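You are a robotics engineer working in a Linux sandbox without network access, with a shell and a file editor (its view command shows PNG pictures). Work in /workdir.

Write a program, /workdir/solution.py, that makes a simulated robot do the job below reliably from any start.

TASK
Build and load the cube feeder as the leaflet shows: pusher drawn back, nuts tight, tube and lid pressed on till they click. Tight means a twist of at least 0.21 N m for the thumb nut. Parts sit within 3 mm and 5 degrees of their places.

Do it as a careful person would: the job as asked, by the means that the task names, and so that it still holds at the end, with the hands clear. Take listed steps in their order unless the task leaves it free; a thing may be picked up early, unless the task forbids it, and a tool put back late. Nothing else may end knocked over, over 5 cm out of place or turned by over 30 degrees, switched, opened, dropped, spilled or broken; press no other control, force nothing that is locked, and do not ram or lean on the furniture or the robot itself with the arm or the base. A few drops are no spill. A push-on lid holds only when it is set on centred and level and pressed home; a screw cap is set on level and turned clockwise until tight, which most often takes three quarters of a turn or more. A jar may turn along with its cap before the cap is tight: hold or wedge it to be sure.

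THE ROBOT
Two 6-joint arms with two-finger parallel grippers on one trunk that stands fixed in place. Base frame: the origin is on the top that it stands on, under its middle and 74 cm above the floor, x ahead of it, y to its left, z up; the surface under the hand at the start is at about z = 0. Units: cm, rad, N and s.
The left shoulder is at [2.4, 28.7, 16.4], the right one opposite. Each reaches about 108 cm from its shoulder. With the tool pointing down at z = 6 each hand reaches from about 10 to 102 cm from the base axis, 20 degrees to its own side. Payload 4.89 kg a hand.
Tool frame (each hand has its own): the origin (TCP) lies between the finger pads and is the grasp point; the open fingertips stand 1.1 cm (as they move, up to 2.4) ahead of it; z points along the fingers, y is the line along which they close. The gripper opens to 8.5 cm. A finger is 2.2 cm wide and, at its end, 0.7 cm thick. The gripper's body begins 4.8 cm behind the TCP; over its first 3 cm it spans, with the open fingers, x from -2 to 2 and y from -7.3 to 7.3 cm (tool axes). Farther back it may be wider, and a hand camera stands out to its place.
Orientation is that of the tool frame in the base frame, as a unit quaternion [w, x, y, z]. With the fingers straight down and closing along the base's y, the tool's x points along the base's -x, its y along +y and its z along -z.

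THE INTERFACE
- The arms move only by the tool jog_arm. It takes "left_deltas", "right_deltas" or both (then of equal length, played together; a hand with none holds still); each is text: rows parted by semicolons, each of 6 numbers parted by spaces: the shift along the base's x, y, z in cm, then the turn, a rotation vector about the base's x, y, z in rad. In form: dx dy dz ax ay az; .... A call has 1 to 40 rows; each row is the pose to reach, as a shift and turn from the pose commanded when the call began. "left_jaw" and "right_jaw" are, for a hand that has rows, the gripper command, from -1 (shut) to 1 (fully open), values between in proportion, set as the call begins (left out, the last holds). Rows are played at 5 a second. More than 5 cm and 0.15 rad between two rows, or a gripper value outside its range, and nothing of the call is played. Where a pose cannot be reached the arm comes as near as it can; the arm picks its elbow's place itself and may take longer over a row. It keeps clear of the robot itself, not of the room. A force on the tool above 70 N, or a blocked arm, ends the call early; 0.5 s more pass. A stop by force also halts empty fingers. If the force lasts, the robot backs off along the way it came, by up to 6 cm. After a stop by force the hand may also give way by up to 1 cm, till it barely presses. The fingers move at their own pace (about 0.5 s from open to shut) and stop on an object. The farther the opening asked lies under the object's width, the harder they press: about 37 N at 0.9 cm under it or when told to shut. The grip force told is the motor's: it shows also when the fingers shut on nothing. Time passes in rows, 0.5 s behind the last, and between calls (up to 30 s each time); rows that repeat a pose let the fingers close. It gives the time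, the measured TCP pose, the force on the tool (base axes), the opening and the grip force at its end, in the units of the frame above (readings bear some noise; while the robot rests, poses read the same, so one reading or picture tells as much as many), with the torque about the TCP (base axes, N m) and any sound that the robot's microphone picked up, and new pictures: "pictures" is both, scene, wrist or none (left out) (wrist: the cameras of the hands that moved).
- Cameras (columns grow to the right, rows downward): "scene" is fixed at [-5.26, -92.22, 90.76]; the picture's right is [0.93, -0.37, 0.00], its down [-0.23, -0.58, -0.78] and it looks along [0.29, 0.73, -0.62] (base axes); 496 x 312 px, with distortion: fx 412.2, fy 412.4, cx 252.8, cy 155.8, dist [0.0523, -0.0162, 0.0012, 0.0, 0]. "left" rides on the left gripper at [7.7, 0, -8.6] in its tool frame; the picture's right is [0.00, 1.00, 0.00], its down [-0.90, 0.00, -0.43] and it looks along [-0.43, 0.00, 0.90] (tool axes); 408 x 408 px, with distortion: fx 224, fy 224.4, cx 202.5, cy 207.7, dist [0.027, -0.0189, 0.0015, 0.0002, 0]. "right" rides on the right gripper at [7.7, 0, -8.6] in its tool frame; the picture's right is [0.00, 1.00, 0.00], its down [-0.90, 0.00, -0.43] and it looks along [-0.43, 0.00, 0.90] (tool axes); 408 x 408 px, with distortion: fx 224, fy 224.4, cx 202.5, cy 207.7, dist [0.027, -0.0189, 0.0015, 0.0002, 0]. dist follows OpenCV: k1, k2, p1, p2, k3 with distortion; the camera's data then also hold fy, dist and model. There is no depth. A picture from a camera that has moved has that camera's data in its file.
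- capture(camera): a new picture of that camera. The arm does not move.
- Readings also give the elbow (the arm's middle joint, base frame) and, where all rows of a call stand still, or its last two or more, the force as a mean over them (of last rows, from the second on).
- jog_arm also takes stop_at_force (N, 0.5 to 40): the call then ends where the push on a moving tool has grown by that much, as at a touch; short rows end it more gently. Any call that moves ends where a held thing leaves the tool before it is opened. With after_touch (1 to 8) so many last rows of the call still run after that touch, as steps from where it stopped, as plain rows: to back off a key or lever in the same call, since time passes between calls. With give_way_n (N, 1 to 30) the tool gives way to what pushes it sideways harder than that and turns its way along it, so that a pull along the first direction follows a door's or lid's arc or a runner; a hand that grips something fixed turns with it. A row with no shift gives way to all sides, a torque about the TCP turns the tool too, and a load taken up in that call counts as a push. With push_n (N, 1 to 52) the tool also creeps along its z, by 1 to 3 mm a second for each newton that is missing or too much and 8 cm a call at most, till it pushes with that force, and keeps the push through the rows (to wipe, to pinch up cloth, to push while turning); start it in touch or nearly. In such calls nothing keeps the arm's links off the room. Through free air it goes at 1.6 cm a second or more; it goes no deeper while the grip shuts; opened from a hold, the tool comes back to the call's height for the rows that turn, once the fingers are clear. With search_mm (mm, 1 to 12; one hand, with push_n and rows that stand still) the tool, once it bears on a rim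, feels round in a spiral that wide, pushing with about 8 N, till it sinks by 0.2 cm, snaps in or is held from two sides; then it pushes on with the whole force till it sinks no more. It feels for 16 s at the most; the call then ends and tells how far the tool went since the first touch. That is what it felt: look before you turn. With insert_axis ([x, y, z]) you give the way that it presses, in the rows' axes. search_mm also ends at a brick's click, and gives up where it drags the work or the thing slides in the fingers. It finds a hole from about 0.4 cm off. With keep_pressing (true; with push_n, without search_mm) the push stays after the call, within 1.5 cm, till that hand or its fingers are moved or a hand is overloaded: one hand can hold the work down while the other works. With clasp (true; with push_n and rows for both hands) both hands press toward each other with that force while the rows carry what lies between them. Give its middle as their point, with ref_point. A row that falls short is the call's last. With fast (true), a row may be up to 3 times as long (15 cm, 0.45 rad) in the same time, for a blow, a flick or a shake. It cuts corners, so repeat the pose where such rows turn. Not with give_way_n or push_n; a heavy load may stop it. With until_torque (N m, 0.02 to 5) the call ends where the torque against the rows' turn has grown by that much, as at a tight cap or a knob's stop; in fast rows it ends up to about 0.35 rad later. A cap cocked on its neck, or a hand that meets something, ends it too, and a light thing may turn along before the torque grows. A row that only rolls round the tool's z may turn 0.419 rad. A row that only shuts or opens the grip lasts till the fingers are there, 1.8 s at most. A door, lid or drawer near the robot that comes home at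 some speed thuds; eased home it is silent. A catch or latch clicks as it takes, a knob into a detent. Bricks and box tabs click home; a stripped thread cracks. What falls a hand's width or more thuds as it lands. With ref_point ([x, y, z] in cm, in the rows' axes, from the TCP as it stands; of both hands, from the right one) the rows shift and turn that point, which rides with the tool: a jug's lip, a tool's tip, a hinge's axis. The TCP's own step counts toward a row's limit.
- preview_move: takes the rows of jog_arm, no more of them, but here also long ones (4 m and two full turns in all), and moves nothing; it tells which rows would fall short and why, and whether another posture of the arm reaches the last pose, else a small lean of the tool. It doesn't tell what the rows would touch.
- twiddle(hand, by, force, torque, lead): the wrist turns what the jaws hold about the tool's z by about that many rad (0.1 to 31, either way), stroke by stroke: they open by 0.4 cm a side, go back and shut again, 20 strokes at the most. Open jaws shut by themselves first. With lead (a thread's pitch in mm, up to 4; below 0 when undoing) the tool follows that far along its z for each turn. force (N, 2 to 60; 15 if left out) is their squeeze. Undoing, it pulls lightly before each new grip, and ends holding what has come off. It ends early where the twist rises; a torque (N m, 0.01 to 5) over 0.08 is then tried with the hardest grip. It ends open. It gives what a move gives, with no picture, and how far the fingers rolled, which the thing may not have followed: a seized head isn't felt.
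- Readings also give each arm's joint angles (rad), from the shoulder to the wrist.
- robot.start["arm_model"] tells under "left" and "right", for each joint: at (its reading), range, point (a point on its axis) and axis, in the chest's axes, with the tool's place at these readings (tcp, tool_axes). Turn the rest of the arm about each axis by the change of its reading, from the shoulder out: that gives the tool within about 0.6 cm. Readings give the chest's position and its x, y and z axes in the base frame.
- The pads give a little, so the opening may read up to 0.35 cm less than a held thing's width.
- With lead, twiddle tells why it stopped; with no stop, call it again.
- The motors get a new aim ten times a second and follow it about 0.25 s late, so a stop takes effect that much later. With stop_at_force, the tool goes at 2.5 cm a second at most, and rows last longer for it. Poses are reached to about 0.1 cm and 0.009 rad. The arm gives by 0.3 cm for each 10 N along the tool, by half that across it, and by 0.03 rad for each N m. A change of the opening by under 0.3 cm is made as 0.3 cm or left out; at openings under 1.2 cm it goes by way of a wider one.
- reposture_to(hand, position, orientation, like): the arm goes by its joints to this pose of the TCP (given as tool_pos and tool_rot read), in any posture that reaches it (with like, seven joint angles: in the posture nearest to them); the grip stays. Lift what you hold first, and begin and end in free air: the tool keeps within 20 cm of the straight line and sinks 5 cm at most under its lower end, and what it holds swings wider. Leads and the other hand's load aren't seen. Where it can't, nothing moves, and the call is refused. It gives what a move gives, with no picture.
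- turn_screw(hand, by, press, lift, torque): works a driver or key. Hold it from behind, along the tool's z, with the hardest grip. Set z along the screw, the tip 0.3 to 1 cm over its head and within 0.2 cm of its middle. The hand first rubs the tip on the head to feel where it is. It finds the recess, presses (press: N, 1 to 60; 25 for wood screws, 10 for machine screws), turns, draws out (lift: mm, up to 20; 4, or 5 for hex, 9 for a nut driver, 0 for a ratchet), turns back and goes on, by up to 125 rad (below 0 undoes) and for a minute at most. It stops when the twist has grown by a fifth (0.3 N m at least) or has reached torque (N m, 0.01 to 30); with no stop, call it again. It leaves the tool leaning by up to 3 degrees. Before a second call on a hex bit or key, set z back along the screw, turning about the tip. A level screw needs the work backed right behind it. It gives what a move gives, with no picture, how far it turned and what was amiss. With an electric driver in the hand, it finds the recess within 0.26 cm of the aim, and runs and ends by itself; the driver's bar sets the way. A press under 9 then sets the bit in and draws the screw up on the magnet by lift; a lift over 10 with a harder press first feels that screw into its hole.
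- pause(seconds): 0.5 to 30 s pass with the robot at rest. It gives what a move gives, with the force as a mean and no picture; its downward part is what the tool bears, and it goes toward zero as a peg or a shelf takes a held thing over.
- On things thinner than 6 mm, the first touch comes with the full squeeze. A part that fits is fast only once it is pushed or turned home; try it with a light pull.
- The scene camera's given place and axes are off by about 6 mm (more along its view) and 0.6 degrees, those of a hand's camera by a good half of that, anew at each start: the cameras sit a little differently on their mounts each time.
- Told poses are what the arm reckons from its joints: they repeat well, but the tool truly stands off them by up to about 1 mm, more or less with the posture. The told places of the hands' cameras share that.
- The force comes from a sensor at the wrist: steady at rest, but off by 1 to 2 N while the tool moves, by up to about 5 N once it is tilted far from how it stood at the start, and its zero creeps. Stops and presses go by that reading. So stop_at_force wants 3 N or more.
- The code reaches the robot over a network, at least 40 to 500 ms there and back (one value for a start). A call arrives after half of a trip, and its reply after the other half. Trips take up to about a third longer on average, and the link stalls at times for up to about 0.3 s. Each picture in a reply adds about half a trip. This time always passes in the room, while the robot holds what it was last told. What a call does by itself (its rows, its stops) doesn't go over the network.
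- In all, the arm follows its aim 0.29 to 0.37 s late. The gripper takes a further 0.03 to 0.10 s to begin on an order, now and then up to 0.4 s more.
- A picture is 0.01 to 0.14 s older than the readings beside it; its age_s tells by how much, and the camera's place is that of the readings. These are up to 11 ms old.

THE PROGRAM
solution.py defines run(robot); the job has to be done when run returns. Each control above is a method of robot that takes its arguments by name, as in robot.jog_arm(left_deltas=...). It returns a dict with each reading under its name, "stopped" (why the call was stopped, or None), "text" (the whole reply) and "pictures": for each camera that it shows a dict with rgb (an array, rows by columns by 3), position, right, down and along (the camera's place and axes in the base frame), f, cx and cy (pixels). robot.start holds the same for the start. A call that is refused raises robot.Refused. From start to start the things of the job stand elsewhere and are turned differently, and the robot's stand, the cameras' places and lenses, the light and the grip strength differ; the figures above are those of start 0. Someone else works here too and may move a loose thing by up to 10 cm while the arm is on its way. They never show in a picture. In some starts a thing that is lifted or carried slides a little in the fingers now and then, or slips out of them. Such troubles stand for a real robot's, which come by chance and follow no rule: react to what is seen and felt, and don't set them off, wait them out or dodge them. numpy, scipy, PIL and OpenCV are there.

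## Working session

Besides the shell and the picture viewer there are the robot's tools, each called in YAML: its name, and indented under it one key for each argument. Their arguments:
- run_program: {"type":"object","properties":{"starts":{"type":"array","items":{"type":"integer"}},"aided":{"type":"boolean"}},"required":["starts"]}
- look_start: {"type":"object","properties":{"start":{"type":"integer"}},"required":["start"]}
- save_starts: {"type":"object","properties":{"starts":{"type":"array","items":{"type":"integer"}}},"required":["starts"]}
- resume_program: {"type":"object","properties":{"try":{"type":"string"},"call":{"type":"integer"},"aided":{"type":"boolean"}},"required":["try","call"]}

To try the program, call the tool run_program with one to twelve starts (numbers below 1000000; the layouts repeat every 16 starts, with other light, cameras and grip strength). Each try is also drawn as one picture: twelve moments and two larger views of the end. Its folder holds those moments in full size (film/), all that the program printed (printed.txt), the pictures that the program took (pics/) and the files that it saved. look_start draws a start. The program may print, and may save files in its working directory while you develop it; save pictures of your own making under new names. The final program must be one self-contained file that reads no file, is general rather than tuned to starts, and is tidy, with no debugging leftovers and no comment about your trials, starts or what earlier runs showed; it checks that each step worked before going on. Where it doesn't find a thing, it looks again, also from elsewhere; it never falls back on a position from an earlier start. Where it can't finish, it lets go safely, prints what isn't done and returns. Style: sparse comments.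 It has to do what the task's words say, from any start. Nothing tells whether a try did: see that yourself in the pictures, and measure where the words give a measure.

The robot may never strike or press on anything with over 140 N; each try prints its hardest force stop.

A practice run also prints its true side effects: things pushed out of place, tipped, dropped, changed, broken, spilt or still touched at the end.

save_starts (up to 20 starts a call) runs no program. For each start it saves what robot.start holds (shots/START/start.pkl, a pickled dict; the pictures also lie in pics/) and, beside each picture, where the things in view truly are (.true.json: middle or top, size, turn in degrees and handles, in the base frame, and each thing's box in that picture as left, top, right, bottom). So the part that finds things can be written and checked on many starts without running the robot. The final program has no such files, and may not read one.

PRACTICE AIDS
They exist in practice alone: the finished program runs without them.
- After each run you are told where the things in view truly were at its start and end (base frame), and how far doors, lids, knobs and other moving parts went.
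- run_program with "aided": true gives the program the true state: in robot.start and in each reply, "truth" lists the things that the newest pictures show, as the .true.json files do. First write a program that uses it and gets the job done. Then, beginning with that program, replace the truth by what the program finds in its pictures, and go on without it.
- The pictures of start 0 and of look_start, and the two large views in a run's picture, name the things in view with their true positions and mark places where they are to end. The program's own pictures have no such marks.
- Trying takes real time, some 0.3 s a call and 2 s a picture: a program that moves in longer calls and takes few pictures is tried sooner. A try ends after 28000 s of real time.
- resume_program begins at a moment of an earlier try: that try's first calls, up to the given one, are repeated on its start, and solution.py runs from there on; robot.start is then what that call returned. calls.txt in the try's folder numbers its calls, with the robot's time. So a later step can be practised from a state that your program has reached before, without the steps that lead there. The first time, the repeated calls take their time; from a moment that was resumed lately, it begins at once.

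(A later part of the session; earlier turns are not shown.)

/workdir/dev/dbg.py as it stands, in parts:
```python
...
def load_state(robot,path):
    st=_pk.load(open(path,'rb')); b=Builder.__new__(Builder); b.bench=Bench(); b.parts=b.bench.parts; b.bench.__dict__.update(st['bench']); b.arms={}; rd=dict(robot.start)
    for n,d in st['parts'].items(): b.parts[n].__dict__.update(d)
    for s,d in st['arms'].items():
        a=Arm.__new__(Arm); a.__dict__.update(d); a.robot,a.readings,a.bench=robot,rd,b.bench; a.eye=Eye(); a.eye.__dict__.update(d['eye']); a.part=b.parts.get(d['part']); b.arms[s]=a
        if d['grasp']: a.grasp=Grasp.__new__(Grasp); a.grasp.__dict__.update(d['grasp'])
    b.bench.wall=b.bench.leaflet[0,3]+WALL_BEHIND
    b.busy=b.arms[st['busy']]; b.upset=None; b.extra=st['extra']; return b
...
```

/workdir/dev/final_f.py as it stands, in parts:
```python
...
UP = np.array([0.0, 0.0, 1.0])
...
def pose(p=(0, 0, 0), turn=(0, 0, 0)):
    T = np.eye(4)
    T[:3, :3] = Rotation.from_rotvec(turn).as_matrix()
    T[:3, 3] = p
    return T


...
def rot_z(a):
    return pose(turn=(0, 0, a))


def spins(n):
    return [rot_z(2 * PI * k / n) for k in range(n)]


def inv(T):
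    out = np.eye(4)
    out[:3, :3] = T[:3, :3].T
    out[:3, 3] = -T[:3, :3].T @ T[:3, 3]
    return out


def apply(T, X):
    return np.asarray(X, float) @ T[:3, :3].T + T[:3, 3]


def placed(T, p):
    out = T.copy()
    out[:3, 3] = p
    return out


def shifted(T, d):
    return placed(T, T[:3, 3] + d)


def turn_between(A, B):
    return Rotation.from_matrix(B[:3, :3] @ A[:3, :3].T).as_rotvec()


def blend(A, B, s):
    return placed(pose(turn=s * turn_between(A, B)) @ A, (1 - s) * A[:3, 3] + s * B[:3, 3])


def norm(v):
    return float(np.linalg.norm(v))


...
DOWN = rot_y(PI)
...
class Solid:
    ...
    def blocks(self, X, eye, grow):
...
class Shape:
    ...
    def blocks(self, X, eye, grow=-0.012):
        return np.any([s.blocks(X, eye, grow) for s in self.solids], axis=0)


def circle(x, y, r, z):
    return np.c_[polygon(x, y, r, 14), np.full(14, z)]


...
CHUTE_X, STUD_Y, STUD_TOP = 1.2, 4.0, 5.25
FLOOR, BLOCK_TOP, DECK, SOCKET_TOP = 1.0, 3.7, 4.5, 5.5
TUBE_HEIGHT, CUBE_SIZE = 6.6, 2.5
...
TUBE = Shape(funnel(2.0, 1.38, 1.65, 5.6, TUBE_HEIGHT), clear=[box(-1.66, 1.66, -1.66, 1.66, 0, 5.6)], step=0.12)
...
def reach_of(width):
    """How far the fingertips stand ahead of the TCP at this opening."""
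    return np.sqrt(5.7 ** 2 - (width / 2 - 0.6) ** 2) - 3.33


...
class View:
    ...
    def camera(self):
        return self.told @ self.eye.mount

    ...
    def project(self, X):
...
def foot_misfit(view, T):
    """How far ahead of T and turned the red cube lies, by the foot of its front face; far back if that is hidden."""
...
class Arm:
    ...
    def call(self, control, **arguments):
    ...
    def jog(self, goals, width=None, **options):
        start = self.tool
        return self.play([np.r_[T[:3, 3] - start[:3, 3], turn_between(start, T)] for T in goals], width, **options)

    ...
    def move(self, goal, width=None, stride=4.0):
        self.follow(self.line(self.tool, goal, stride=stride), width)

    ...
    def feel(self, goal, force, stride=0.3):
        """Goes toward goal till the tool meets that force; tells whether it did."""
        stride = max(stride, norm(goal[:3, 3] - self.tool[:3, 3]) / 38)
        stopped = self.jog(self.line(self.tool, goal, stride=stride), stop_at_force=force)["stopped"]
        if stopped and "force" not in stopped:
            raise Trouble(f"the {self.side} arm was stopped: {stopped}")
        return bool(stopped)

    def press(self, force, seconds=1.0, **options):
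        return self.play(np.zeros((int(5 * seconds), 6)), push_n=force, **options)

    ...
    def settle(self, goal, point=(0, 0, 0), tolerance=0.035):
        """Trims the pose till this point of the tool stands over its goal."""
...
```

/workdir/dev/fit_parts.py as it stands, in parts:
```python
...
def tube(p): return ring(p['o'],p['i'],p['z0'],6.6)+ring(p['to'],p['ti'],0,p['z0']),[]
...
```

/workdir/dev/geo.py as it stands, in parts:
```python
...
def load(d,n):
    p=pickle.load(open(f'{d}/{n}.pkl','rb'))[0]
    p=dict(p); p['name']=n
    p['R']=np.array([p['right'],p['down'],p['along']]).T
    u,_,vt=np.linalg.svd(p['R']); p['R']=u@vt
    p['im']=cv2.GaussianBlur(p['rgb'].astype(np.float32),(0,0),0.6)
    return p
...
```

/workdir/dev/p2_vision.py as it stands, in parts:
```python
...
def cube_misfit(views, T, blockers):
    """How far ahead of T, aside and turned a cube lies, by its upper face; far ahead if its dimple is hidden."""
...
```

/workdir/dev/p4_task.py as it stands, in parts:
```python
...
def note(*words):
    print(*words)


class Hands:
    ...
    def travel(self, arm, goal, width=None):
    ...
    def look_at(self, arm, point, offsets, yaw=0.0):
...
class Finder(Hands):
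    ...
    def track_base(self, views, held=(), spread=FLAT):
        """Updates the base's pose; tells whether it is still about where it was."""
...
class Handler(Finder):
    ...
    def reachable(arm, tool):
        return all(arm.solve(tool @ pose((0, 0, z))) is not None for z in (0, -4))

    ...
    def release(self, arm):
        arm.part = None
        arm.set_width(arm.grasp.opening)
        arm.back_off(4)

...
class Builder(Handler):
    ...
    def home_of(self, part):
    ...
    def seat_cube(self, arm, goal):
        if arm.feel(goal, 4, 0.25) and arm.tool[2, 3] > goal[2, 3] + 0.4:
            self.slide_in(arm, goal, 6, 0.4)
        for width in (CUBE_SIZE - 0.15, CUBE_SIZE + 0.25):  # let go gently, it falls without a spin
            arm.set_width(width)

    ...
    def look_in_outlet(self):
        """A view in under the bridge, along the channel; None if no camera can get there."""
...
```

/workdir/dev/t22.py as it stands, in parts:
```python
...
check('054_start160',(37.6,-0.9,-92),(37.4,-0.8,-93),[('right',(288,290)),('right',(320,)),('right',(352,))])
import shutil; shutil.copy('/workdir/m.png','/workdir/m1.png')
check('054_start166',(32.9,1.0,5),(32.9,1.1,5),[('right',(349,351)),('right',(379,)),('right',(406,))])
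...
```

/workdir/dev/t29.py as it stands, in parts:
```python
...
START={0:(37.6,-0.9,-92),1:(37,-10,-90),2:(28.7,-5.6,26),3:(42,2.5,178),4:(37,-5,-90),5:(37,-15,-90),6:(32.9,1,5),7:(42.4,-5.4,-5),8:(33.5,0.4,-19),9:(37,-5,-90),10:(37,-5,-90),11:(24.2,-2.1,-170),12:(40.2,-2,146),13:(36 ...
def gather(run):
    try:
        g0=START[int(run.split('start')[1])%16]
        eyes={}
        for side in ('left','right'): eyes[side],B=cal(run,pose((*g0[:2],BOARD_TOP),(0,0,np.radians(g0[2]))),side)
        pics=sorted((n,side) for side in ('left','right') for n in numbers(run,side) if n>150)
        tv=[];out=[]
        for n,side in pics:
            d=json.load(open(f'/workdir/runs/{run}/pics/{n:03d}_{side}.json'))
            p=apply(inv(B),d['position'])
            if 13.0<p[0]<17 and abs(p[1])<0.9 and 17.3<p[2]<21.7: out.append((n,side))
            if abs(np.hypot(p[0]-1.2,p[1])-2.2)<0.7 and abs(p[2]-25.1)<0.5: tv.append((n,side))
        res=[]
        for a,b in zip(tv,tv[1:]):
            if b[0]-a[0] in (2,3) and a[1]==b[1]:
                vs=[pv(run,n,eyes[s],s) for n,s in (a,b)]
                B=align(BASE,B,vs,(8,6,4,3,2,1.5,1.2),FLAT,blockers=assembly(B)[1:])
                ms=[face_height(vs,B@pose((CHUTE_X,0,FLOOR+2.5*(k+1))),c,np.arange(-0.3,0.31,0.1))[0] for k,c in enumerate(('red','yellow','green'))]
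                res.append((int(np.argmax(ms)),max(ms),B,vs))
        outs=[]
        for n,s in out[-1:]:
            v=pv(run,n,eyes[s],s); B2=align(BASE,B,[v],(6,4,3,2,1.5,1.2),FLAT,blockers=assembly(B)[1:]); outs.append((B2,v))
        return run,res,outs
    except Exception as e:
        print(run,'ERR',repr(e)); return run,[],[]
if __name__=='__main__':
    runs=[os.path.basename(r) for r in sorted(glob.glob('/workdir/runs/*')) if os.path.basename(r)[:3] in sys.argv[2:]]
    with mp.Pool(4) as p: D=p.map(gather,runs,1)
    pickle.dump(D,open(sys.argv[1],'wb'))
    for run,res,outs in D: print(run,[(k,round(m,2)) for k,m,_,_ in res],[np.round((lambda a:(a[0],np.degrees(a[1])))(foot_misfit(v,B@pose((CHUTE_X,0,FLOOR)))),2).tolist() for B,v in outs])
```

```bash
cd /workdir/dev; rm tubes.pkl; python3 - <<'EOF'
s=open('t29.py').read()
s=s.replace("        return run,res,outs\n","        for v in [v for r in res for v in r[3]]+[v for _,v in outs]:\n            for k in list(v.__dict__):\n                if k not in ('rgb','lens','told','eye','tool','width','size','fingers','n'): del v.__dict__[k]\n        return run,res,outs\n")
s=s.replace("mp.Pool(4)","mp.Pool(2)")
s=s.replace("def gather(run):","def thaw(v):\n    v.image=cv2.GaussianBlur(np.asarray(v.rgb,np.float32),(0,0),0.6); return v\ndef gather(run):")
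s=s.replace("foot_misfit(v,","foot_misfit(thaw(v),")
open('t29.py','w').write(s)
EOF
time OMP_NUM_THREADS=1 OPENBLAS_NUM_THREADS=1 python3 t29.py tubes.pkl 058 060 061 2>&1 | grep -v '^cal\|^foot'; ls -la tubes.pkl
```

```text
058_start182 [(0, np.float64(0.98)), (1, np.float64(0.99)), (2, np.float64(0.98))] [[0.1, 1.45]]
058_start183 [(0, np.float64(0.98)), (0, np.float64(0.96)), (1, np.float64(0.99)), (2, np.float64(0.98))] [[0.04, 0.3]]
058_start184 [(0, np.float64(0.98)), (1, np.float64(0.99)), (2, np.float64(0.99))] [[-0.01, 0.11]]
058_start185 [(0, np.float64(0.97)), (1, np.float64(0.99)), (1, np.float64(0.98)), (2, np.float64(0.98))] [[0.04, -0.14]]
058_start186 [(0, np.float64(0.95)), (1, np.float64(0.98)), (2, np.float64(0.98)), (2, np.float64(0.99)), (2, np.float64(0.99))] [[0.02, -0.14]]
058_start187 [(0, np.float64(0.98)), (1, np.float64(0.98)), (2, np.float64(0.98))] [[-0.04, -0.61]]
058_start188 [(0, np.float64(0.98)), (1, np.float64(0.99)), (2, np.float64(0.98))] [[0.08, 0.64]]
058_start189 [(0, np.float64(0.98)), (1, np.float64(0.98)), (2, np.float64(0.98))] [[-0.09, -0.12]]
058_start190 [(0, np.float64(0.99)), (0, np.float64(0.98)), (0, np.float64(0.96)), (1, np.float64(0.99)), (1, np.float64(0.99)), (2, np.float64(0.99))] [[0.11, 0.39]]
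058_start191 [(0, np.float64(0.97)), (1, np.float64(0.97)), (2, np.float64(0.98))] [[0.02, 0.4]]
058_start192 [(0, np.float64(0.98)), (0, np.float64(0.94)), (1, np.float64(0.99)), (2, np.float64(0.98))] [[0.02, 0.24]]
058_start193 [(0, np.float64(0.98)), (1, np.float64(0.99)), (2, np.float64(0.97))] [[-0.08, 0.79]]
060_start194 [(0, np.float64(0.97)), (1, np.float64(0.99)), (2, np.float64(0.95))] [[0.09, 0.86]]
060_start195 [(0, np.float64(0.98)), (0, np.float64(0.96)), (1, np.float64(0.99)), (2, np.float64(0.99))] [[0.06, 1.08]]
060_start196 [(0, np.float64(0.97)), (1, np.float64(0.99)), (1, np.float64(0.97)), (2, np.float64(0.99))] [[0.02, 0.03]]
060_start197 [(0, np.float64(0.97)), (1, np.float64(0.99)), (2, np.float64(0.98))] [[0.02, 1.64]]
060_start198 [(0, np.float64(0.98)), (1, np.float64(0.98)), (2, np.float64(0.99))] [[-0.09, -1.5]]
060_start199 [(0, np.float64(0.98)), (0, np.float64(0.93)), (1, np.float64(0.99)), (1, np.float64(0.97)), (2, np.float64(0.98))] [[0.09, -0.64]]
060_start208 [(0, np.float64(0.99)), (1, np.float64(0.99)), (2, np.float64(0.98))] [[-0.14, -0.42]]
060_start209 [(0, np.float64(0.96)), (1, np.float64(0.99)), (1, np.float64(0.98)), (2, np.float64(0.97))] [[0.06, -1.22]]
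060_start210 [(0, np.float64(0.97)), (1, np.float64(0.98)), (2, np.float64(0.98))] [[0.13, -0.4]]
060_start211 [(0, np.float64(0.95)), (1, np.float64(0.99)), (2, np.float64(0.99))] [[0.07, -0.61]]
060_start212 [(0, np.float64(0.97)), (1, np.float64(0.99)), (2, np.float64(0.98))] [[-0.06, -0.76]]
060_start213 [(0, np.float64(0.97)), (0, np.float64(0.96)), (1, np.float64(0.98)), (2, np.float64(0.98))] [[0.11, -1.68]]
061_start214 [(0, np.float64(0.99)), (0, np.float64(0.98)), (1, np.float64(0.99)), (2, np.float64(0.99))] [[0.06, 0.46]]
061_start215 [(0, np.float64(0.98)), (1, np.float64(0.99)), (2, np.float64(0.99))] [[-0.03, 0.25]]
061_start216 [(0, np.float64(0.98)), (1, np.float64(0.99)), (1, np.float64(0.99)), (1, np.float64(0.99)), (2, np.float64(0.98))] [[0.15, 2.0]]
061_start217 [(0, np.float64(0.98)), (1, np.float64(0.99)), (2, np.float64(0.98))] [[0.11, 0.22]]
061_start218 [(0, np.float64(0.98)), (1, np.float64(0.99)), (2, np.float64(0.98))] [[0.13, 0.79]]
061_start219 [(0, np.float64(0.98)), (1, np.float64(0.99)), (1, np.float64(0.99)), (2, np.float64(0.99))] [[-0.07, 0.68]]
061_start220 [(0, np.float64(0.97)), (1, np.float64(0.99)), (2, np.float64(0.99))] [[-0.1, 0.59]]
061_start221 [(0, np.float64(0.98)), (1, np.float64(0.99)), (1, np.float64(0.99)), (2, np.float64(0.98))] [[-0.05, -0.22]]
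061_start222 [(0, np.float64(0.99)), (1, np.float64(0.99)), (2, np.float64(0.99))] [[0.0, 0.63]]
061_start223 [(0, np.float64(0.97)), (1, np.float64(0.99)), (2, np.float64(0.95))] [[-0.05, -0.68]]
061_start224 [(0, np.float64(0.99)), (1, np.float64(0.99)), (2, np.float64(0.99))] [[-0.07, 1.19]]
061_start225 [(0, np.float64(0.97)), (1, np.float64(0.99)), (2, np.float64(0.97))] [[0.05, -2.44]]
-rw-r--r-- 1 agent agent 146527039 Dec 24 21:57 tubes.pkl
real	1m53.994s
user	3m28.043s
sys	0m8.023s
```

```bash
cd /workdir/dev; cat > t30.py <<'EOF'
from t29 import *
D=pickle.load(open('tubes.pkl','rb'))
TR={182:(4,None),184:(None,5),194:(1,1),195:(-1,None),196:(-1,2),197:(1,1),198:(-3,-4),199:(-2,0),208:(1,1),209:(1,-1),210:(-1,-1),211:(0,1),212:(0,0),213:(-1,0),214:(-1,0),215:(2,0),216:(-1,-4),217:(-3,None),218:(-2,-1),219:(1,4),220:(0,None),221:(1,-2),222:(0,None),223:(-2,0),224:(0,0),225:(2,-1)}
def dimple_of(views,T):
    spots = np.array(list(itertools.product(np.arange(-0.4, 0.41, 0.02), np.arange(-0.3, 0.31, 0.02), [0])))
    found = []
    for view in views:
        circles = [apply(T, spots[:, None] + circle(0, 0, r, CUBE_SIZE)) for r in (0.46, 0.27)]
        uvs = [view.project(X.reshape(-1, 3)).reshape(len(spots), -1, 2).astype(np.float32) for X in circles]
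        ring, core = (cv2.remap(view.image.mean(2), uv, None, cv2.INTER_LINEAR) for uv in uvs)
        contrast = np.sort(ring)[:, :4].mean(1) / core.mean(1)
        found.append((contrast.max(), spots[contrast.argmax()]))
    best = max(contrast for contrast, _ in found)
    return np.mean([spot for contrast, spot in found if contrast > 0.8 * best], 0)
def rect(v,T,half=1.9,n=190):
    xs=np.linspace(-half,half,n); X,Y=np.meshgrid(xs,xs[::-1])
    uv=v.project(apply(T,np.c_[X.ravel(),Y.ravel(),np.full(X.size,CUBE_SIZE)])).reshape(n,n,2).astype(np.float32)
    return cv2.remap(v.rgb,uv,None,cv2.INTER_CUBIC)
def cases():
    for run,res,outs in D:
        s=int(run.split('start')[1])
        for k in (0,1,2):
            r=[x for x in res if x[0]==k]
            if r:
                _,_,B,vs=r[-1]
                yield s,k,B,[thaw(v) for v in vs],(TR.get(s,(None,None))[k-1] if k else None)
if __name__=='__main__':
    ims=[]
    for s,k,B,vs,t in cases():
        if (s,k) in ((184,2),(198,2),(216,2),(219,2),(182,1),(198,1),(217,1),(196,2),(212,2),(212,1),(213,0),(198,0)):
            T=B@pose((CHUTE_X,0,FLOOR+2.5*k)); d=dimple_of(vs,T)
            for v in vs:
                im=(255*(rect(v,T@pose(d))/255.)**0.7).astype(np.uint8); cv2.putText(im,f'{s} {t}',(2,12),0,0.45,(255,0,255),1); ims.append(im)
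    cv2.imwrite('/workdir/m.png',np.vstack([np.hstack(ims[i:i+6]) for i in range(0,24,6)])[...,::-1])
EOF
python3 t30.py
```

```text
(no output)
```

View /workdir/m.png

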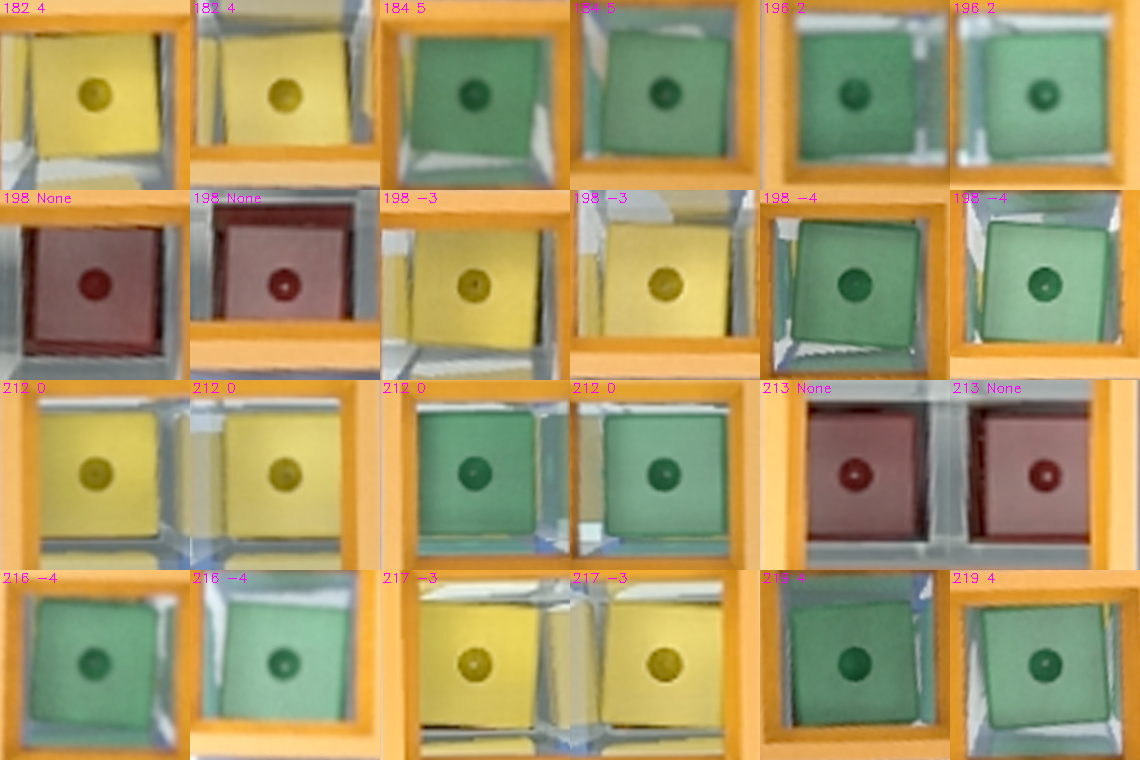

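```bash
cd /workdir/dev; cat > t31.py <<'EOF'
from t30 import *
def face_turn(views, T, tube):
    """How far a cube that stands at T is turned, by the first edge outward from the middle of its top."""
    along, out = np.arange(-0.95, 0.96, 0.1), np.arange(0.85, 1.5, 0.02)
    strip = np.array([(x, y, CUBE_SIZE) for y in along for x in out])
    slopes = []
    for view, S in itertools.product(views, spins(4)):
        X = apply(T @ S, strip).reshape(len(along), -1, 3)
        if TUBE.blocks(apply(inv(tube), X[:, 22]), apply(inv(tube), view.camera[:3, 3]), 0.03).any():
            continue
        uv = view.project(X.reshape(-1, 3)).reshape(len(along), -1, 2).astype(np.float32)
        colours = cv2.remap(np.log(view.image + 4), uv, None, cv2.INTER_LINEAR)
        change = np.maximum.accumulate(np.linalg.norm(colours - colours[:, :6].mean(1)[:, None], axis=2), axis=1)
        edges = np.array([np.interp(min(c[-1] / 2, LIM), c, out) for c in change])
        slopes.append(np.median((edges[10:] - edges[:10]) / (along[10:] - along[:10])))
    return -np.median(slopes), np.round(-np.degrees(slopes),1)
for LIM in (0.1,0.15,0.25):
  err=[];old=[]
  for s,k,B,vs,t in cases():
    T=B@pose((CHUTE_X,0,FLOOR+2.5*k)); d=dimple_of(vs,T)
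    a,sl=face_turn(vs,T@pose(d),B@pose((CHUTE_X,0,DECK)))
    if LIM==0.15 and (k==2 or abs(np.degrees(a))>2): print(s,k,t,round(np.degrees(a),1),sl,d[:2].round(2))
    if t is not None and k==2 and s!=184: err.append(np.degrees(a)-t)
  print(LIM,np.mean(err),np.std(err),np.abs(err).max())
EOF
python3 t31.py
```

```text
0.1 -0.04779406771896248 0.8260189451058508 1.6098023853055503
182 0 None 2.7 [1.2 3.  2.4 3.1] [0.08 0.16]
182 1 4 3.7 [4.  2.9 3.4 2.9 4.2 4.6] [-0.09  0.  ]
182 2 None -0.1 [-0.1 -0.1 -1.8 -0.9 -0.  -0.5  0. ] [-0.17  0.13]
183 2 None -1.1 [-0.8 -3.6 -1.6 -1.   0.  -1.1] [ 0.   -0.06]
184 2 5 -2.0 [-0.8 -1.4 -4.3 -5.1 -4.5  0.5 -2. ] [-0.07 -0.04]
185 2 None -0.3 [-3.4  0.6 -0.2 -4.  -0.3  1.  -0.5] [0.07 0.08]
186 2 None -0.9 [-0.6  0.  -1.7 -1.1 -1.4 -0.1] [0.04 0.03]
187 2 None 0.0 [-3.2  0.   0.4  1.  -0.2  0.9 -1.1] [ 0.1  -0.09]
188 2 None 1.8 [ 1.4  6.8  3.9  2.   1.6 -2.8] [-0.06  0.03]
189 2 None -0.5 [-0.6 -0.5  0.5 -1.8  0.9 -0.7 -0.4] [0.07 0.03]
190 0 None -4.5 [-2.4 -5.2  1.4 -4.7 -4.5] [0.2  0.04]
190 2 None -0.4 [-1.  -2.3  1.6 -0.3  0.6 -0.5] [-0.04 -0.05]
191 2 None 1.0 [ 1.  -0.7  0.8  1.2  0.8  1.7  1.3] [-0.12  0.11]
192 2 None -0.6 [-8.9  1.3 -0.4 -2.9 -2.1  0.  -0.6] [ 0.08 -0.04]
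193 0 None 2.3 [2.2 3.  2.4 1.7] [ 0.   -0.06]
193 2 None -1.0 [-5.3  0.4 -0.6 -0.7 -2.4 -1.3] [-0.02 -0.08]
194 2 1 0.9 [ 3.1 -0.9  2.  -4.1 -0.8  2.4  0.9] [-0.1  0.1]
195 2 None -0.0 [-1.1 -0.6 -0.   0.1 -1.2  0.2  0.1] [-0.08  0.06]
196 2 2 0.5 [ 3.5  0.5 -3.3  1.2  0.7 -0.9 -0. ] [-0.01 -0.08]
197 2 1 1.0 [ 3.1  1.   0.2 -1.9  1.1  1.5 -0.4] [ 0.1  -0.06]
198 1 -3 -2.8 [-2.9 -1.8 -2.8 -4.4 -2.9  0.1] [-0.13  0.11]
198 2 -4 -2.6 [-3.6 -4.9 -2.2 -2.7 -1.3 -2.6] [-0.06  0.01]
199 2 0 0.3 [ 1.1 -0.3 -0.1  0.3 -0.3  0.7  0.6] [-0.01 -0.14]
208 2 1 0.0 [-0.8  1.5 -5.1  0.7  0.6 -0.6  0. ] [-0.06 -0.1 ]
209 0 None -3.2 [-3.3 -3.2 -3.1 -1.6] [ 0.07 -0.09]
209 2 -1 -1.1 [-0.6  0.3 -4.  -1.1 -1.6 -0.8 -1.3] [-0.04  0.02]
210 2 -1 -0.8 [ 0.1 -1.1 -5.8  0.  -0.3 -2.  -0.8] [-0.06 -0.12]
211 2 1 0.7 [-0.5 -4.3  1.9  0.   1.3  7. ] [0.11 0.08]
212 2 0 0.5 [ 0.5  1.7  0.   1.2  0.5 -1.6  0.2] [-0.15 -0.03]
213 2 0 -0.4 [-0.5  0.7 -0.4 -0.5 -0.2 -2.  -0.4] [-0.07 -0.12]
214 2 0 -0.1 [ 0.3 -0.2 -0.1 -0.1 -1.9  0.4  0.5] [-0.12  0.09]
215 2 0 0.2 [ 0.9 -0.7  0.2 -0.1  0.   0.4  1.1] [-0.05 -0.07]
216 0 None 2.8 [3.2 3.3 0.6 2.4] [ 0.17 -0.07]
216 2 -4 -3.0 [-7.4 -2.6 -3.  -2.8 -4.1 -3.  -3.3] [ 0.01 -0.08]
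217 1 -3 -3.0 [-2.9 -2.6 -3.6 -4.1 -3.1 -2.9] [-0.07  0.02]
217 2 None -0.7 [-0.2 -0.7 -3.5 -0.2 -0.7 -1.9  0.1] [-0.12  0.06]
218 2 -1 -1.2 [ 2.   1.9 -1.4 -2.9 -1.2 -1.4 -0.9] [ 0.08 -0.15]
219 0 None 2.0 [ 1.7  2.5 -0.4  2.4] [-0.18  0.03]
219 2 4 3.0 [2.8 2.9 3.6 4.2 3.  0.9] [0.07 0.01]
220 2 None -2.3 [-2.8 -1.8 -3.  -0.3  0.2 -3.8] [-0.09 -0.02]
221 2 -2 -1.9 [-3.1 -1.6 -2.4 -3.  -1.7 -1.2 -1.9] [-0.07 -0.07]
222 2 None 0.1 [-2.5 -2.4  0.5  0.8  0.2 -0. ] [-0.07  0.05]
223 1 -2 -2.5 [-2.6 -3.  -2.  -2.8 -2.3 -1.5] [-0.07  0.1 ]
223 2 0 -0.9 [-1.1  0.  -1.8 -0.  -0.8 -0.9 -1.6] [ 0.06 -0.04]
224 0 None 2.1 [1.9 2.3 2.1 2.2] [-0.08  0.13]
224 2 0 -0.1 [-1.9  1.6 -1.3  0.  -0.5  0.4 -0.1] [-0.11 -0.04]
225 0 None -2.2 [-2.8 -3.  -1.7 -1.7] [0.04 0.03]
225 1 2 2.7 [4.6 1.6 3.  2.  2.4 3.3] [0.03 0.04]
225 2 -1 -0.5 [ 3.4 -1.4 -1.2 -0.4 -0.4 -0.7] [0.02 0.15]
0.15 -0.08071596077024061 0.6625913560531019 1.5061576147225584
0.25 0.1274818445909672 0.7561077399014104 2.499696965479171
```

```bash
cd /workdir/dev; for f in mk.sh dbg.py x1.py x3.py x4.py; do echo "## $f"; cat $f; done; grep -n "green\|yellow\|^c[0-9]*" ../runs/057_start176/log.txt | tail -30 | cut -c1-170; ls ../runs/057_start17*/*.state | tail -40 | tr '\n' ' '
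```

```text
## mk.sh
#!/bin/bash
# mk.sh [extra files]: build a dev solution
cd /workdir/dev; cat p1_geometry.py p2_vision.py p3_motion.py p4_task.py "$@" > ../solution.py; python3 -m py_compile ../solution.py
## dbg.py


# ==== dev hooks
import pickle as _pk, time as _time
_LOG=[]; _SEEN=[]
_old_look=Arm.look
def _look(self):
    v=_old_look(self); _LOG.append(0); v.n=len(_LOG)-1
    _pk.dump((self.side,self.readings['pictures'][self.side],v.tool,v.width,self.eye.mount,self.eye.zoom,self.eye.tint),open('v%03d.pkl'%v.n,'wb'))
    return v
Arm.look=_look
_NC=[0]; _T=[0]
_old_call=Arm.call
def _call(self,control,**a):
    r=_old_call(self,control,**a); _NC[0]+=1; _T[0]=r.get('time',_T[0])
    extra={k:v for k,v in r.items() if not k.startswith(('left_','right_','chest','left ','right ','stopped')) and k not in('text','pictures','truth','time','taken','stops so far')}
    st=r.get('stopped') or ''
    if 'changed by as much as was asked' in st: st=''
    if st or extra: note('   >',control,st[:160],extra or '',self.tool[:3,3].round(2),self.force)
    return r
Arm.call=_call
np.set_printoptions(suppress=True)
def note(*w):
    with open('log.txt','a') as f: print('[c%d v%d %ds]'%(_NC[0],len(_LOG)-1,_T[0]),*w,file=f)
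_old_support=support
def support(shape,T,views,**o):
    s=_old_support(shape,T,views,**o)
    if len(views)<=2 and views[0].camera[2,3]<38 and shape in _SH:
        with open('fits.pkl','ab') as f: _pk.dump((_SH[shape],T,[v.n for v in views],s),f)
    return s
_SH={BASE:'BASE',CUBE:'CUBE',PUSHER:'PUSHER',BRIDGE:'BRIDGE',NUT:'NUT',TUBE:'TUBE',LID:'LID'}
def _enc(k,v): return v.name if isinstance(v,Part) else v.__dict__ if k in('eye','grasp') and v is not None else v
def save_state(b,name,extra=None):
    st=dict(bench={k:getattr(b.bench,k) for k in('board','leaflet','base','clutter','bad_spots','wall')},parts={n:{k:v for k,v in p.__dict__.items() if k not in('shape','rests','symmetries')} for n,p in b.parts.items()},
      arms={s:{k:_enc(k,v) for k,v in a.__dict__.items() if k not in('robot','readings','bench')} for s,a in b.arms.items()},busy=b.busy.side,extra=extra)
    _pk.dump(st,open('c%d.state'%_NC[0],'wb'))
def load_state(robot,path):
    st=_pk.load(open(path,'rb')); b=Builder.__new__(Builder); b.bench=Bench(); b.parts=b.bench.parts; b.bench.__dict__.update(st['bench']); b.arms={}; rd=dict(robot.start)
    for n,d in st['parts'].items(): b.parts[n].__dict__.update(d)
    for s,d in st['arms'].items():
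        a=Arm.__new__(Arm); a.__dict__.update(d); a.robot,a.readings,a.bench=robot,rd,b.bench; a.eye=Eye(); a.eye.__dict__.update(d['eye']); a.part=b.parts.get(d['part']); b.arms[s]=a
        if d['grasp']: a.grasp=Grasp.__new__(Grasp); a.grasp.__dict__.update(d['grasp'])
    b.bench.wall=b.bench.leaflet[0,3]+WALL_BEHIND
    b.busy=b.arms[st['busy']]; b.upset=None; b.extra=st['extra']; return b
def _wrap(cls,name):
    old=getattr(cls,name)
    def f(self,*a,**k):
        if self.busy is not None and self.bench.base is not None: save_state(self,name,[x for x in a if isinstance(x,np.ndarray)])
        return old(self,*a,**k)
    setattr(cls,name,f)
for _n in('fit','seat_nut','snap_in','seat_cube','seat_bridge','seat_pusher','recover','line_up','wrench','confirm','confirm_cube','set_down'): _wrap(Builder,_n)
## x1.py
## x3.py

MOST_FAILURES=6
def run(robot):
    import glob
    t=robot.start['time']
    path=min(CANDS,key=lambda c:abs(c[0]-t))[1]
    b=load_state(robot,'/workdir/runs/'+path); b.take_stock=lambda:None
    for p in b.parts.values(): p.failures=0
    b.build(); print([n for n in ORDER if not b.parts[n].done], b.upset); b.withdraw()
## x4.py
CANDS=[(680.2,'025_start35/c330.state')]
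_fm=foot_misfit; _once=[(-0.28,0),(-0.28,0),(-0.28,0)]
def foot_misfit(v,T):
    r=_fm(v,T); note('foot',r)
    return _once.pop() if _once else r
_fp=Builder.fitting_plan
def _fp2(self,arm,part,raised=0.0):
    if part.shape is PUSHER and len(_once)<2: return None
    return _fp(self,arm,part,raised)
Builder.fitting_plan=_fp2
_ls=load_state
def load_state(robot,path):
    b=_ls(robot,path); b.parts['green cube'].done=False
    for a in b.arms.values(): a.clicks=0
    b.busy.clicks=1
    return b
29:[c31 v13 64s] sighted yellow cube False [(0.78, [45.3, -21.2, 2.7], 0), (0.51, [25.9, 37.4, 2.1], 21)]
30:[c31 v13 64s] sighted green cube False [(0.82, [24.8, -16.1, 2.6], 1)]
313:[c271 v68 576s] examined yellow cube right 0.86 [ 45.35 -21.22   2.54] [41.3  1.3]
315:[c273 v69 581s] above yellow cube 0.78 [-0.   -0.03  0.  ] lean 0 depth 0.5 w 2.5
319:[c276 v69 586s] gripped yellow cube 2.48 28.8 [ 0.8 -0.1  0.6]
322:[c279 v70 591s] in hand yellow cube (0.77, [0.0, 0.08, 0.1], 0) (0.87, [0.14, 0.08, -0.08], -1)
334:[c289 v72 605s] confirm yellow cube 0.98 0.2
343:[c297 v76 619s] examined green cube right 0.86 [ 24.75 -16.05   2.58] [78.6  1.2]
345:[c299 v77 623s] above green cube 0.87 [ 0.   -0.04  0.  ] lean 0 depth 0.5 w 2.5
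351:[c304 v77 631s] gripped green cube 2.48 29.5 [ 0.8 -0.2  0.7]
354:[c307 v78 635s] in hand green cube (0.86, [0.0, 0.07, -0.0], 0) (0.9, [0.1, 0.06, -0.15], -1)
367:[c318 v80 649s] confirm green cube 0.98 -0.0
../runs/057_start177/c160.state ../runs/057_start177/c172.state ../runs/057_start177/c184.state ../runs/057_start177/c188.state ../runs/057_start177/c201.state ../runs/057_start177/c204.state ../runs/057_start177/c210.state ../runs/057_start177/c214.state ../runs/057_start177/c218.state ../runs/057_start177/c231.state ../runs/057_start177/c235.state ../runs/057_start177/c240.state ../runs/057_start177/c249.state ../runs/057_start177/c250.state ../runs/057_start177/c254.state ../runs/057_start177/c266.state ../runs/057_start177/c270.state ../runs/057_start177/c275.state ../runs/057_start177/c290.state ../runs/057_start177/c291.state ../runs/057_start177/c297.state ../runs/057_start177/c309.state ../runs/057_start177/c31.state ../runs/057_start177/c312.state ../runs/057_start177/c317.state ../runs/057_start177/c323.state ../runs/057_start177/c335.state ../runs/057_start177/c350.state ../runs/057_start177/c353.state ../runs/057_start177/c358.state ../runs/057_start177/c362.state ../runs/057_start177/c43.state ../runs/057_start177/c51.state ../runs/057_start177/c56.state ../runs/057_start177/c60.state ../runs/057_start177/c72.state ../runs/057_start177/c87.state ../runs/057_start177/c91.state ../runs/057_start177/c94.state ../runs/057_start177/c98.state 
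```

```bash
cd /workdir/dev; sed -n '/^class Arm/,/^class Grasp\|^Grasp\|^def lean_of/p' p3_motion.py | sed -n '95,290p'
```

```text
            return None
        margin = np.r_[np.full(5, 0.02 + 0.04 * spare), roll_margin]
        within = (q > self.range[:, 0] + margin) & (q < self.range[:, 1] - margin)
        return q if within.all() and self.clear_of_robot(q, spare) and self.clear_of_room(q, spare) else None

    def call(self, control, **arguments):
        try:
            reply = getattr(self.robot, control)(**arguments)
        except self.robot.Refused as refusal:
            raise Trouble(f"{control} was refused: {refusal}")
        self.readings.update(reply)
        heard = str(reply.get("heard") or "")
        self.clicks += heard.count("snap") + heard.count("click") - heard.count("pop")
        for remark in reply:
            if "leant on" in remark:
                print(f"Warning: {remark}.")
                self.missed.append(self.tool)
        return reply

    def play(self, deltas, width=None, **options):
        if width is not None:
            options[f"{self.side}_jaw"] = float(np.clip(2 * width / FULL_OPEN - 1, -1, 1))
        rows = ";".join(" ".join(f"{v:.4f}" for v in row) for row in deltas)
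        return self.call("jog_arm", **{f"{self.side}_deltas": rows}, **options)

    def jog(self, goals, width=None, **options):
        start = self.tool
        return self.play([np.r_[T[:3, 3] - start[:3, 3], turn_between(start, T)] for T in goals], width, **options)

    def line(self, A, B, roll=0.0, stride=4.0):
        """Poses from A to B, on which the wrist's last joint takes the given roll."""
        unrolled = B @ rot_z(-roll)
        turn = norm(turn_between(A, unrolled)) + abs(roll)
        n = int(np.ceil(max(norm(B[:3, 3] - A[:3, 3]) / stride, turn / 0.135, 1)))
        return [blend(A, unrolled, s) @ rot_z(s * roll) for s in np.arange(1, n + 1) / n]

    def follow(self, goals, width=None):
        goals = list(goals)
        while goals:
            start, n = self.tool, min(len(goals), 40)
            if norm(goals[0][:3, 3] - start[:3, 3]) > 4.9 or norm(turn_between(start, goals[0])) > 0.148:
                goals = self.line(start, goals[0]) + goals[1:]
                continue
            stopped = self.jog(goals[:n], width)["stopped"]
            if stopped:
                raise Trouble(f"the {self.side} arm was stopped: {stopped}")
            goals = goals[n:]

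    def move(self, goal, width=None, stride=4.0):
        self.follow(self.line(self.tool, goal, stride=stride), width)

    def back_off(self, distance):
        self.move(self.tool @ pose((0, 0, -distance)), stride=1.5)

    def set_width(self, width):
        self.follow([self.tool] * 2, width)

    def feel(self, goal, force, stride=0.3):
        """Goes toward goal till the tool meets that force; tells whether it did."""
        stride = max(stride, norm(goal[:3, 3] - self.tool[:3, 3]) / 38)
        stopped = self.jog(self.line(self.tool, goal, stride=stride), stop_at_force=force)["stopped"]
        if stopped and "force" not in stopped:
            raise Trouble(f"the {self.side} arm was stopped: {stopped}")
        return bool(stopped)

    def press(self, force, seconds=1.0, **options):
        return self.play(np.zeros((int(5 * seconds), 6)), push_n=force, **options)

    def roll(self, angle, shift=np.zeros(3), width=None, **options):
        """Shifts while the fingers move, then rolls about the tool's own axis."""
        axis, n = self.tool[:3, 2], int(np.ceil(abs(angle) / 0.4))
        shares = np.r_[np.zeros(0 if width is None else 3), np.arange(1, n + 1) / max(n, 1)]
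        return self.play([np.r_[shift, s * angle * axis] for s in shares], width, **options)

    def steady_twist(self):
        self.call("pause", seconds=0.5)
        return self.twist

    def roll_left(self):
        """How far the wrist can still roll clockwise."""
        return self.range[-1, 1] - 0.12 - self.roll_sign * self.joints[-1]

    def settle(self, goal, point=(0, 0, 0), tolerance=0.035):
        """Trims the pose till this point of the tool stands over its goal."""
        for trial in range(6):
            error = apply(goal, point) - apply(self.tool, point)
            turn = turn_between(self.tool, goal)
            if norm(error[:2]) < tolerance + 0.006 * trial and abs(error[2]) < 0.12 and norm(turn) < 0.008:
                return
            gain = 1.0 if norm(error) > 0.15 else 0.7
            step = np.r_[gain * error, turn * (norm(turn) > 0.005)]
            self.move(nudged(self.tool, apply(self.tool, point), step), stride=1.0)

    def look(self):
        picture = self.call("capture", camera=self.side)["pictures"][self.side]
        return View(picture, self.tool, self.width, self.eye)


# ---------------------------------------------------------------- what is in the way

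def body_margin(points):
    return np.clip(-0.2 * (points[:, 2] + 1), 0, 0.8)


class Bench:
    """Where things are, and how near a set of points comes to them."""

    def __init__(self):
        self.parts = kit_parts()
        self.board = self.leaflet = self.base = None
        self.wall = np.inf
        self.clutter = np.zeros((len(MAP_X), len(MAP_Y)), np.float32)
        self.bad_spots = []

    def assembly(self, without=None):
        return [(BASE, self.base)] + [(p.shape, p.pose) for p in self.parts.values() if p.fitted and p is not without]

    def things(self, without=None):
        things = [(p.shape, p.pose) for p in self.parts.values() if p.pose is not None and p is not without]
        if self.base is not None:
            things.append((BASE, self.base))
        if self.leaflet is not None:
            things.append((LEAFLET, self.leaflet @ rot_x(PI / 2)))
        return things

    def ground_gap(self, X):
        gap = X[:, 2]
        return gap if self.board is None else np.minimum(gap, BOARD.distance(apply(inv(self.board), X)))

    def bed_gap(self, X):
        """How far these points float over, or sink into, what a loose part may lie on."""
        gaps = [shape.distance(apply(inv(T), X), True).min() for shape, T in self.assembly()]
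        return min(self.ground_gap(X).min(), *gaps)

    def clutter_height(self, X):
        cells = np.round((X[:, :2] - cell_point(0, 0)) / CELL).astype(int)
        return self.clutter[tuple(np.clip(cells, 0, np.array(self.clutter.shape) - 1).T)]

    def cluttered(self, point):
        return bool(self.clutter_height(point[None])[0] > 0)

    def claim(self, part):
        """What was taken for clutter where the part lies was the part itself."""
        if self.cluttered(part.middle):
            x, y, _ = part.middle
            self.clutter[np.hypot(MAP_X[:, None] - x, MAP_Y - y) < part.shape.radius + 1.3] = 0

    def part_gap(self, X, without=None, reach=3.0):
        """Each point's distance from the nearest known thing, up to reach."""
        gap = np.full(len(X), reach)
        for shape, T in self.things(without):
            local = apply(inv(T), X)
            near = np.linalg.norm(local - shape.middle, axis=1) < shape.radius + reach
            if near.any():
                gap[near] = np.minimum(gap[near], shape.distance(local[near]))
        return gap

    def gap(self, X, without=None):
        heights = self.clutter_height(X)
        gap = np.minimum(self.part_gap(X, without), self.wall - X[:, 0])
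        return np.minimum(gap, np.where(heights > 0, X[:, 2] - heights, 3.0))

    def headroom(self, T, points):
        return (self.ground_gap(apply(T, points)) - body_margin(points)).min()

    def room(self, T, points, without=None):
        """The hand's distance from the ground and from things."""
        return self.headroom(T, points), (self.gap(apply(T, points), without) - body_margin(points)).min()

    def off_board(self, point):
        return (np.abs(apply(inv(self.board), (*point[:2], 0))[:2]) - np.array(BOARD_SIZE) / 2).max()

    def on_feeder(self, point):
        x, y, _ = apply(inv(self.base), point)
        return abs(x) < 9 and abs(y) < 6.2

    def level_at(self, point):
        return BOARD_TOP if self.off_board(point) < 0 else 0.0

    def in_work_area(self, point):
        if self.off_board(point) > 16:
            return False
        x, y, _ = apply(inv(self.leaflet), point)
        return abs(y) > 21 or x < 0.5 * point[2] - 0.5

    def note_clutter(self, views):
        """Takes whatever is neither table, board nor part of the kit as standing in the way."""
        ground, seen = ground_map(views, ["wood", "board"], 0.6)
        cells = np.argwhere(seen & (ground < 0.3))
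        X = np.c_[cell_point(*cells.T).T, np.zeros(len(cells))]
        known = BOARD.distance(apply(inv(self.board), X + 0.6 * UP)) < 1
        for view in views:
            drawn = sum(view.draw(shape.all_solids, T) for shape, T in self.things())
            known |= view.lookup(cv2.dilate(drawn, np.ones((7, 7), np.uint8)), view.project(X + 0.6 * UP)) > 0
        mask = np.zeros(ground.shape, np.uint8)
        mask[tuple(cells[~known].T)] = 1
```

```bash
cd /workdir/dev; python3 - <<'EOF'
from ed import *
import inspect,ed; print(inspect.getsource(ed))
EOF
for r in 057_start171 057_start176 057_start177; do echo $r; ls ../runs/$r/*.state | sed 's/.*\/c//; s/.state//' | sort -n | tail -14 | tr '\n' ' '; echo; grep -n "gripped green\|confirm green\|gripped yellow" ../runs/$r/log.txt | cut -c1-100; done; sed -n 305,314p ../runs/057_start176/calls.txt; python3 -c "
import json,glob
f=sorted(glob.glob('/workdir/shots/*/pics/*scene*.true.json'))[0]; print(open(f).read()[:700])"
```

```text
def sub(path,old,new,cnt=1):
    s=open(path).read(); assert s.count(old)>=1,(path,old[:60]); open(path,'w').write(s.replace(old,new) if cnt==0 else s.replace(old,new,cnt))
def between(path,a,b,new):
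    s=open(path).read(); i=s.index(a); j=s.index(b,i) if b else len(s); open(path,'w').write(s[:i]+new+s[j:])
P1,P2,P3,P4='p1_geometry.py','p2_vision.py','p3_motion.py','p4_task.py'

057_start171
315 320 345 350 351 357 369 373 378 384 396 404 409 413 
119:[c277 v71 570s] gripped yellow cube 2.53 42.7 [-0.4  0.1  1.6]
130:[c304 v78 611s] gripped green cube 2.5 43.2 [-0.3  0.1  1.4]
148:[c335 v87 679s] gripped green cube 2.5 42.9 [0.2 0.4 1.8]
164:[c368 v97 735s] gripped green cube 2.53 42.9 [ 0.  -0.1  1. ]
169:[c382 v100 754s] confirm green cube 0.99 0.1
057_start176
260 264 277 280 285 291 305 309 314 320 332 336 343 347 
319:[c276 v69 586s] gripped yellow cube 2.48 28.8 [ 0.8 -0.1  0.6]
351:[c304 v77 631s] gripped green cube 2.48 29.5 [ 0.8 -0.2  0.7]
367:[c318 v80 649s] confirm green cube 0.98 -0.0
057_start177
270 275 290 291 297 309 312 317 323 335 350 353 358 362 
112:[c265 v67 639s] gripped yellow cube 2.48 42.8 [0.4 0.3 1.4]
131:[c308 v78 729s] gripped green cube 2.48 43.0 [0.1 0.4 1.8]
136:[c321 v81 750s] confirm green cube 0.98 -0.0
305 632.4 s jog_arm
306 635.3 s jog_arm
307 635.4 s capture
308 636.8 s jog_arm
309 637.8 s jog_arm
310 639.9 s jog_arm
311 641.7 s jog_arm
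312 642.8 s jog_arm
313 644.5 s jog_arm
314 645.9 s jog_arm
{"time_s": 0.0, "things": [{"name": "feeder base", "centre": [37.6, -0.9, 3.8], "size": [16.8, 11.2, 5.2], "yaw": -92.0, "tilt": 0, "foot_top_z": [1.2, 6.4], "box": [246, 157, 297, 199]}, {"name": "pusher", "centre": [35.8, 15.8, 3.7], "size": [7.0, 2.8, 5.0], "yaw": 96.0, "tilt": 0, "foot_top_z": [1.2, 6.2], "box": [238, 139, 254, 157]}, {"name": "bridge plate", "centre": [26.9, 4.2, 2.1], "size": [4.8, 10.6, 1.8], "yaw": -175.0, "tilt": 0, "foot_top_z": [1.2, 3.0], "box": [221, 164, 247, 188]}, {"name": "test cube", "centre": [53.2, -26.0, 1.3], "size": [2.5, 2.5, 2.5], "yaw": 178.0, "tilt": 90, "foot_top_z": [0.0, 2.5], "box": [348, 211, 361, 224]}, {"name": "test cube", "centre": [45.4, 
```

```bash
cd /workdir/dev; cp p4_task.py p4_f.py; cp p2_vision.py p2_f.py; cat > x10.py <<'EOF'

def face_turn(views, T, tube):
    along, out = np.arange(-0.95, 0.96, 0.1), np.arange(0.85, 1.5, 0.02)
    strip = np.array([(x, y, CUBE_SIZE) for y in along for x in out])
    slopes = []
    for view, S in itertools.product(views, spins(4)):
        X = apply(T @ S, strip).reshape(len(along), -1, 3)
        if TUBE.blocks(apply(inv(tube), X[:, 22]), apply(inv(tube), view.camera[:3, 3]), 0.03).any():
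            continue
        uv = view.project(X.reshape(-1, 3)).reshape(len(along), -1, 2).astype(np.float32)
        colours = cv2.remap(np.log(view.image + 4), uv, None, cv2.INTER_LINEAR)
        change = np.maximum.accumulate(np.linalg.norm(colours - colours[:, :6].mean(1)[:, None], axis=2), axis=1)
        edges = np.array([np.interp(min(c[-1] / 2, 0.15), c, out) for c in change])
        slopes.append(np.median((edges[10:] - edges[:10]) / (along[10:] - along[:10])))
    return -np.median(slopes), np.round(-np.degrees(slopes),1)

def truth(b,tag):
    seen={}
    def take(r):
        t=r['truth']; t=t['things'] if isinstance(t,dict) and 'things' in t else t
        if isinstance(t,dict): t=sum((v['things'] if isinstance(v,dict) else v for v in t.values()),[])
        for x in t:
            if x['name'] in('test cube','feeder base','cube tube'): seen[(x['name'],round(x['centre'][2]/2.5-0.4))]=x
    take(b.busy.call('capture',camera='scene'))
    arm=b.busy; g=b.parts['green cube']
    for off in ((0,0,11),(0,0,8)):
        v=b.look_at(arm, apply(b.parts["tube"].pose, (0, 0, TUBE_HEIGHT)), [off]); take(arm.readings)
        a,s,_=cube_misfit(v,b.home_of(g),[])
        note('  measured',off,round(a,2),round(s,2),*(lambda r:(round(np.degrees(r[0]),1),r[1]))(face_turn(v,b.home_of(g)@pose((a,s,0)),b.parts['tube'].pose)))
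    v=b.look_in_outlet(); take(b.busy.readings); b.track_base([v]); fm=foot_misfit(v,b.home_of(b.parts['red cube']))
    B=seen[('feeder base',1)]; Bi=inv(pose(B['centre'],(0,0,np.radians(B['yaw']))))
    print(tag,'base',B['centre'],B['yaw'],'| foot',round(fm[0],2),round(np.degrees(fm[1]),1),'|',[(k[0][-4:],k[1],(apply(Bi,x['centre'])[:2]-(1.2,0)).round(1).tolist(),round((x['yaw']-B['yaw']+45)%90-45),x['tilt']) for k,x in sorted(seen.items()) if k[0]!='feeder base'])

def rub(b,sense,drag,twist,force=3.5,width=4.0):
    arm=b.busy; tube=b.parts['tube']; g=b.parts['green cube']
    face=placed(tube.pose,(*tube.pose[:2,3],b.home_of(g)[2,3]+CUBE_SIZE))
    opts=[]
    for S in spins(2):
        tool=face@pose((0,-0.2*sense*(drag>0),0))@S@DOWN@pose((0,-width/2-0.6,-reach_of(width)))
        if b.reachable(arm,tool): opts.append((norm(turn_between(arm.tool,tool)),tool))
    tool=min(opts,key=lambda o:o[0])[1]
    b.travel(arm,shifted(tool,3.8*UP),width)
    arm.settle(shifted(tool,3*UP),(0,0,0))
    hit=arm.feel(shifted(tool,-0.5*UP),3,0.25)
    note('touch',hit,(arm.tool[:3,3]-tool[:3,3]).round(2),arm.force,arm.width)
    arm.press(force,0.6)
    note('pressed',(arm.tool[:3,3]-tool[:3,3]).round(2),arm.force)
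    end=face@pose((0,sense*drag,0),(0,0,twist))@inv(face)@arm.tool
    arm.jog([blend(arm.tool,end,s) for s in (0.25,0.5,0.75,1,1)],push_n=force)
    note('rubbed',(arm.tool[:3,3]-tool[:3,3]).round(2),arm.force,round(np.degrees(turn_between(tool,arm.tool)[2]),1))
    arm.move(shifted(arm.tool,3.8*UP),stride=1.0)

def run(robot):
    b=load_state(robot,'/workdir/runs/057_start176/c309.state'); arm=b.busy; g=arm.part; print(g.name)
    goal=b.extra[0]; c=b.parts['tube'].pose; R=c@rot_z(np.radians(4.5))@inv(c)
    arm.settle(R@arm.tool,arm.grip[:3,3]); b.seat_cube(arm,R@goal)
    g.pose,g.fitted,arm.part=b.home_of(g),True,None; b.release(arm)
    truth(b,'dropped')
    for sense,drag,twist in ((1,0.4,0),(1,0,5),(-1,0.4,0),(1,0,-5),(1,0.4,3)):
        rub(b,sense,drag,np.radians(twist)); truth(b,f'rub {sense} {drag} {twist}')
EOF
./mk.sh dbg.py x10.py
```

```text
(no output)
```

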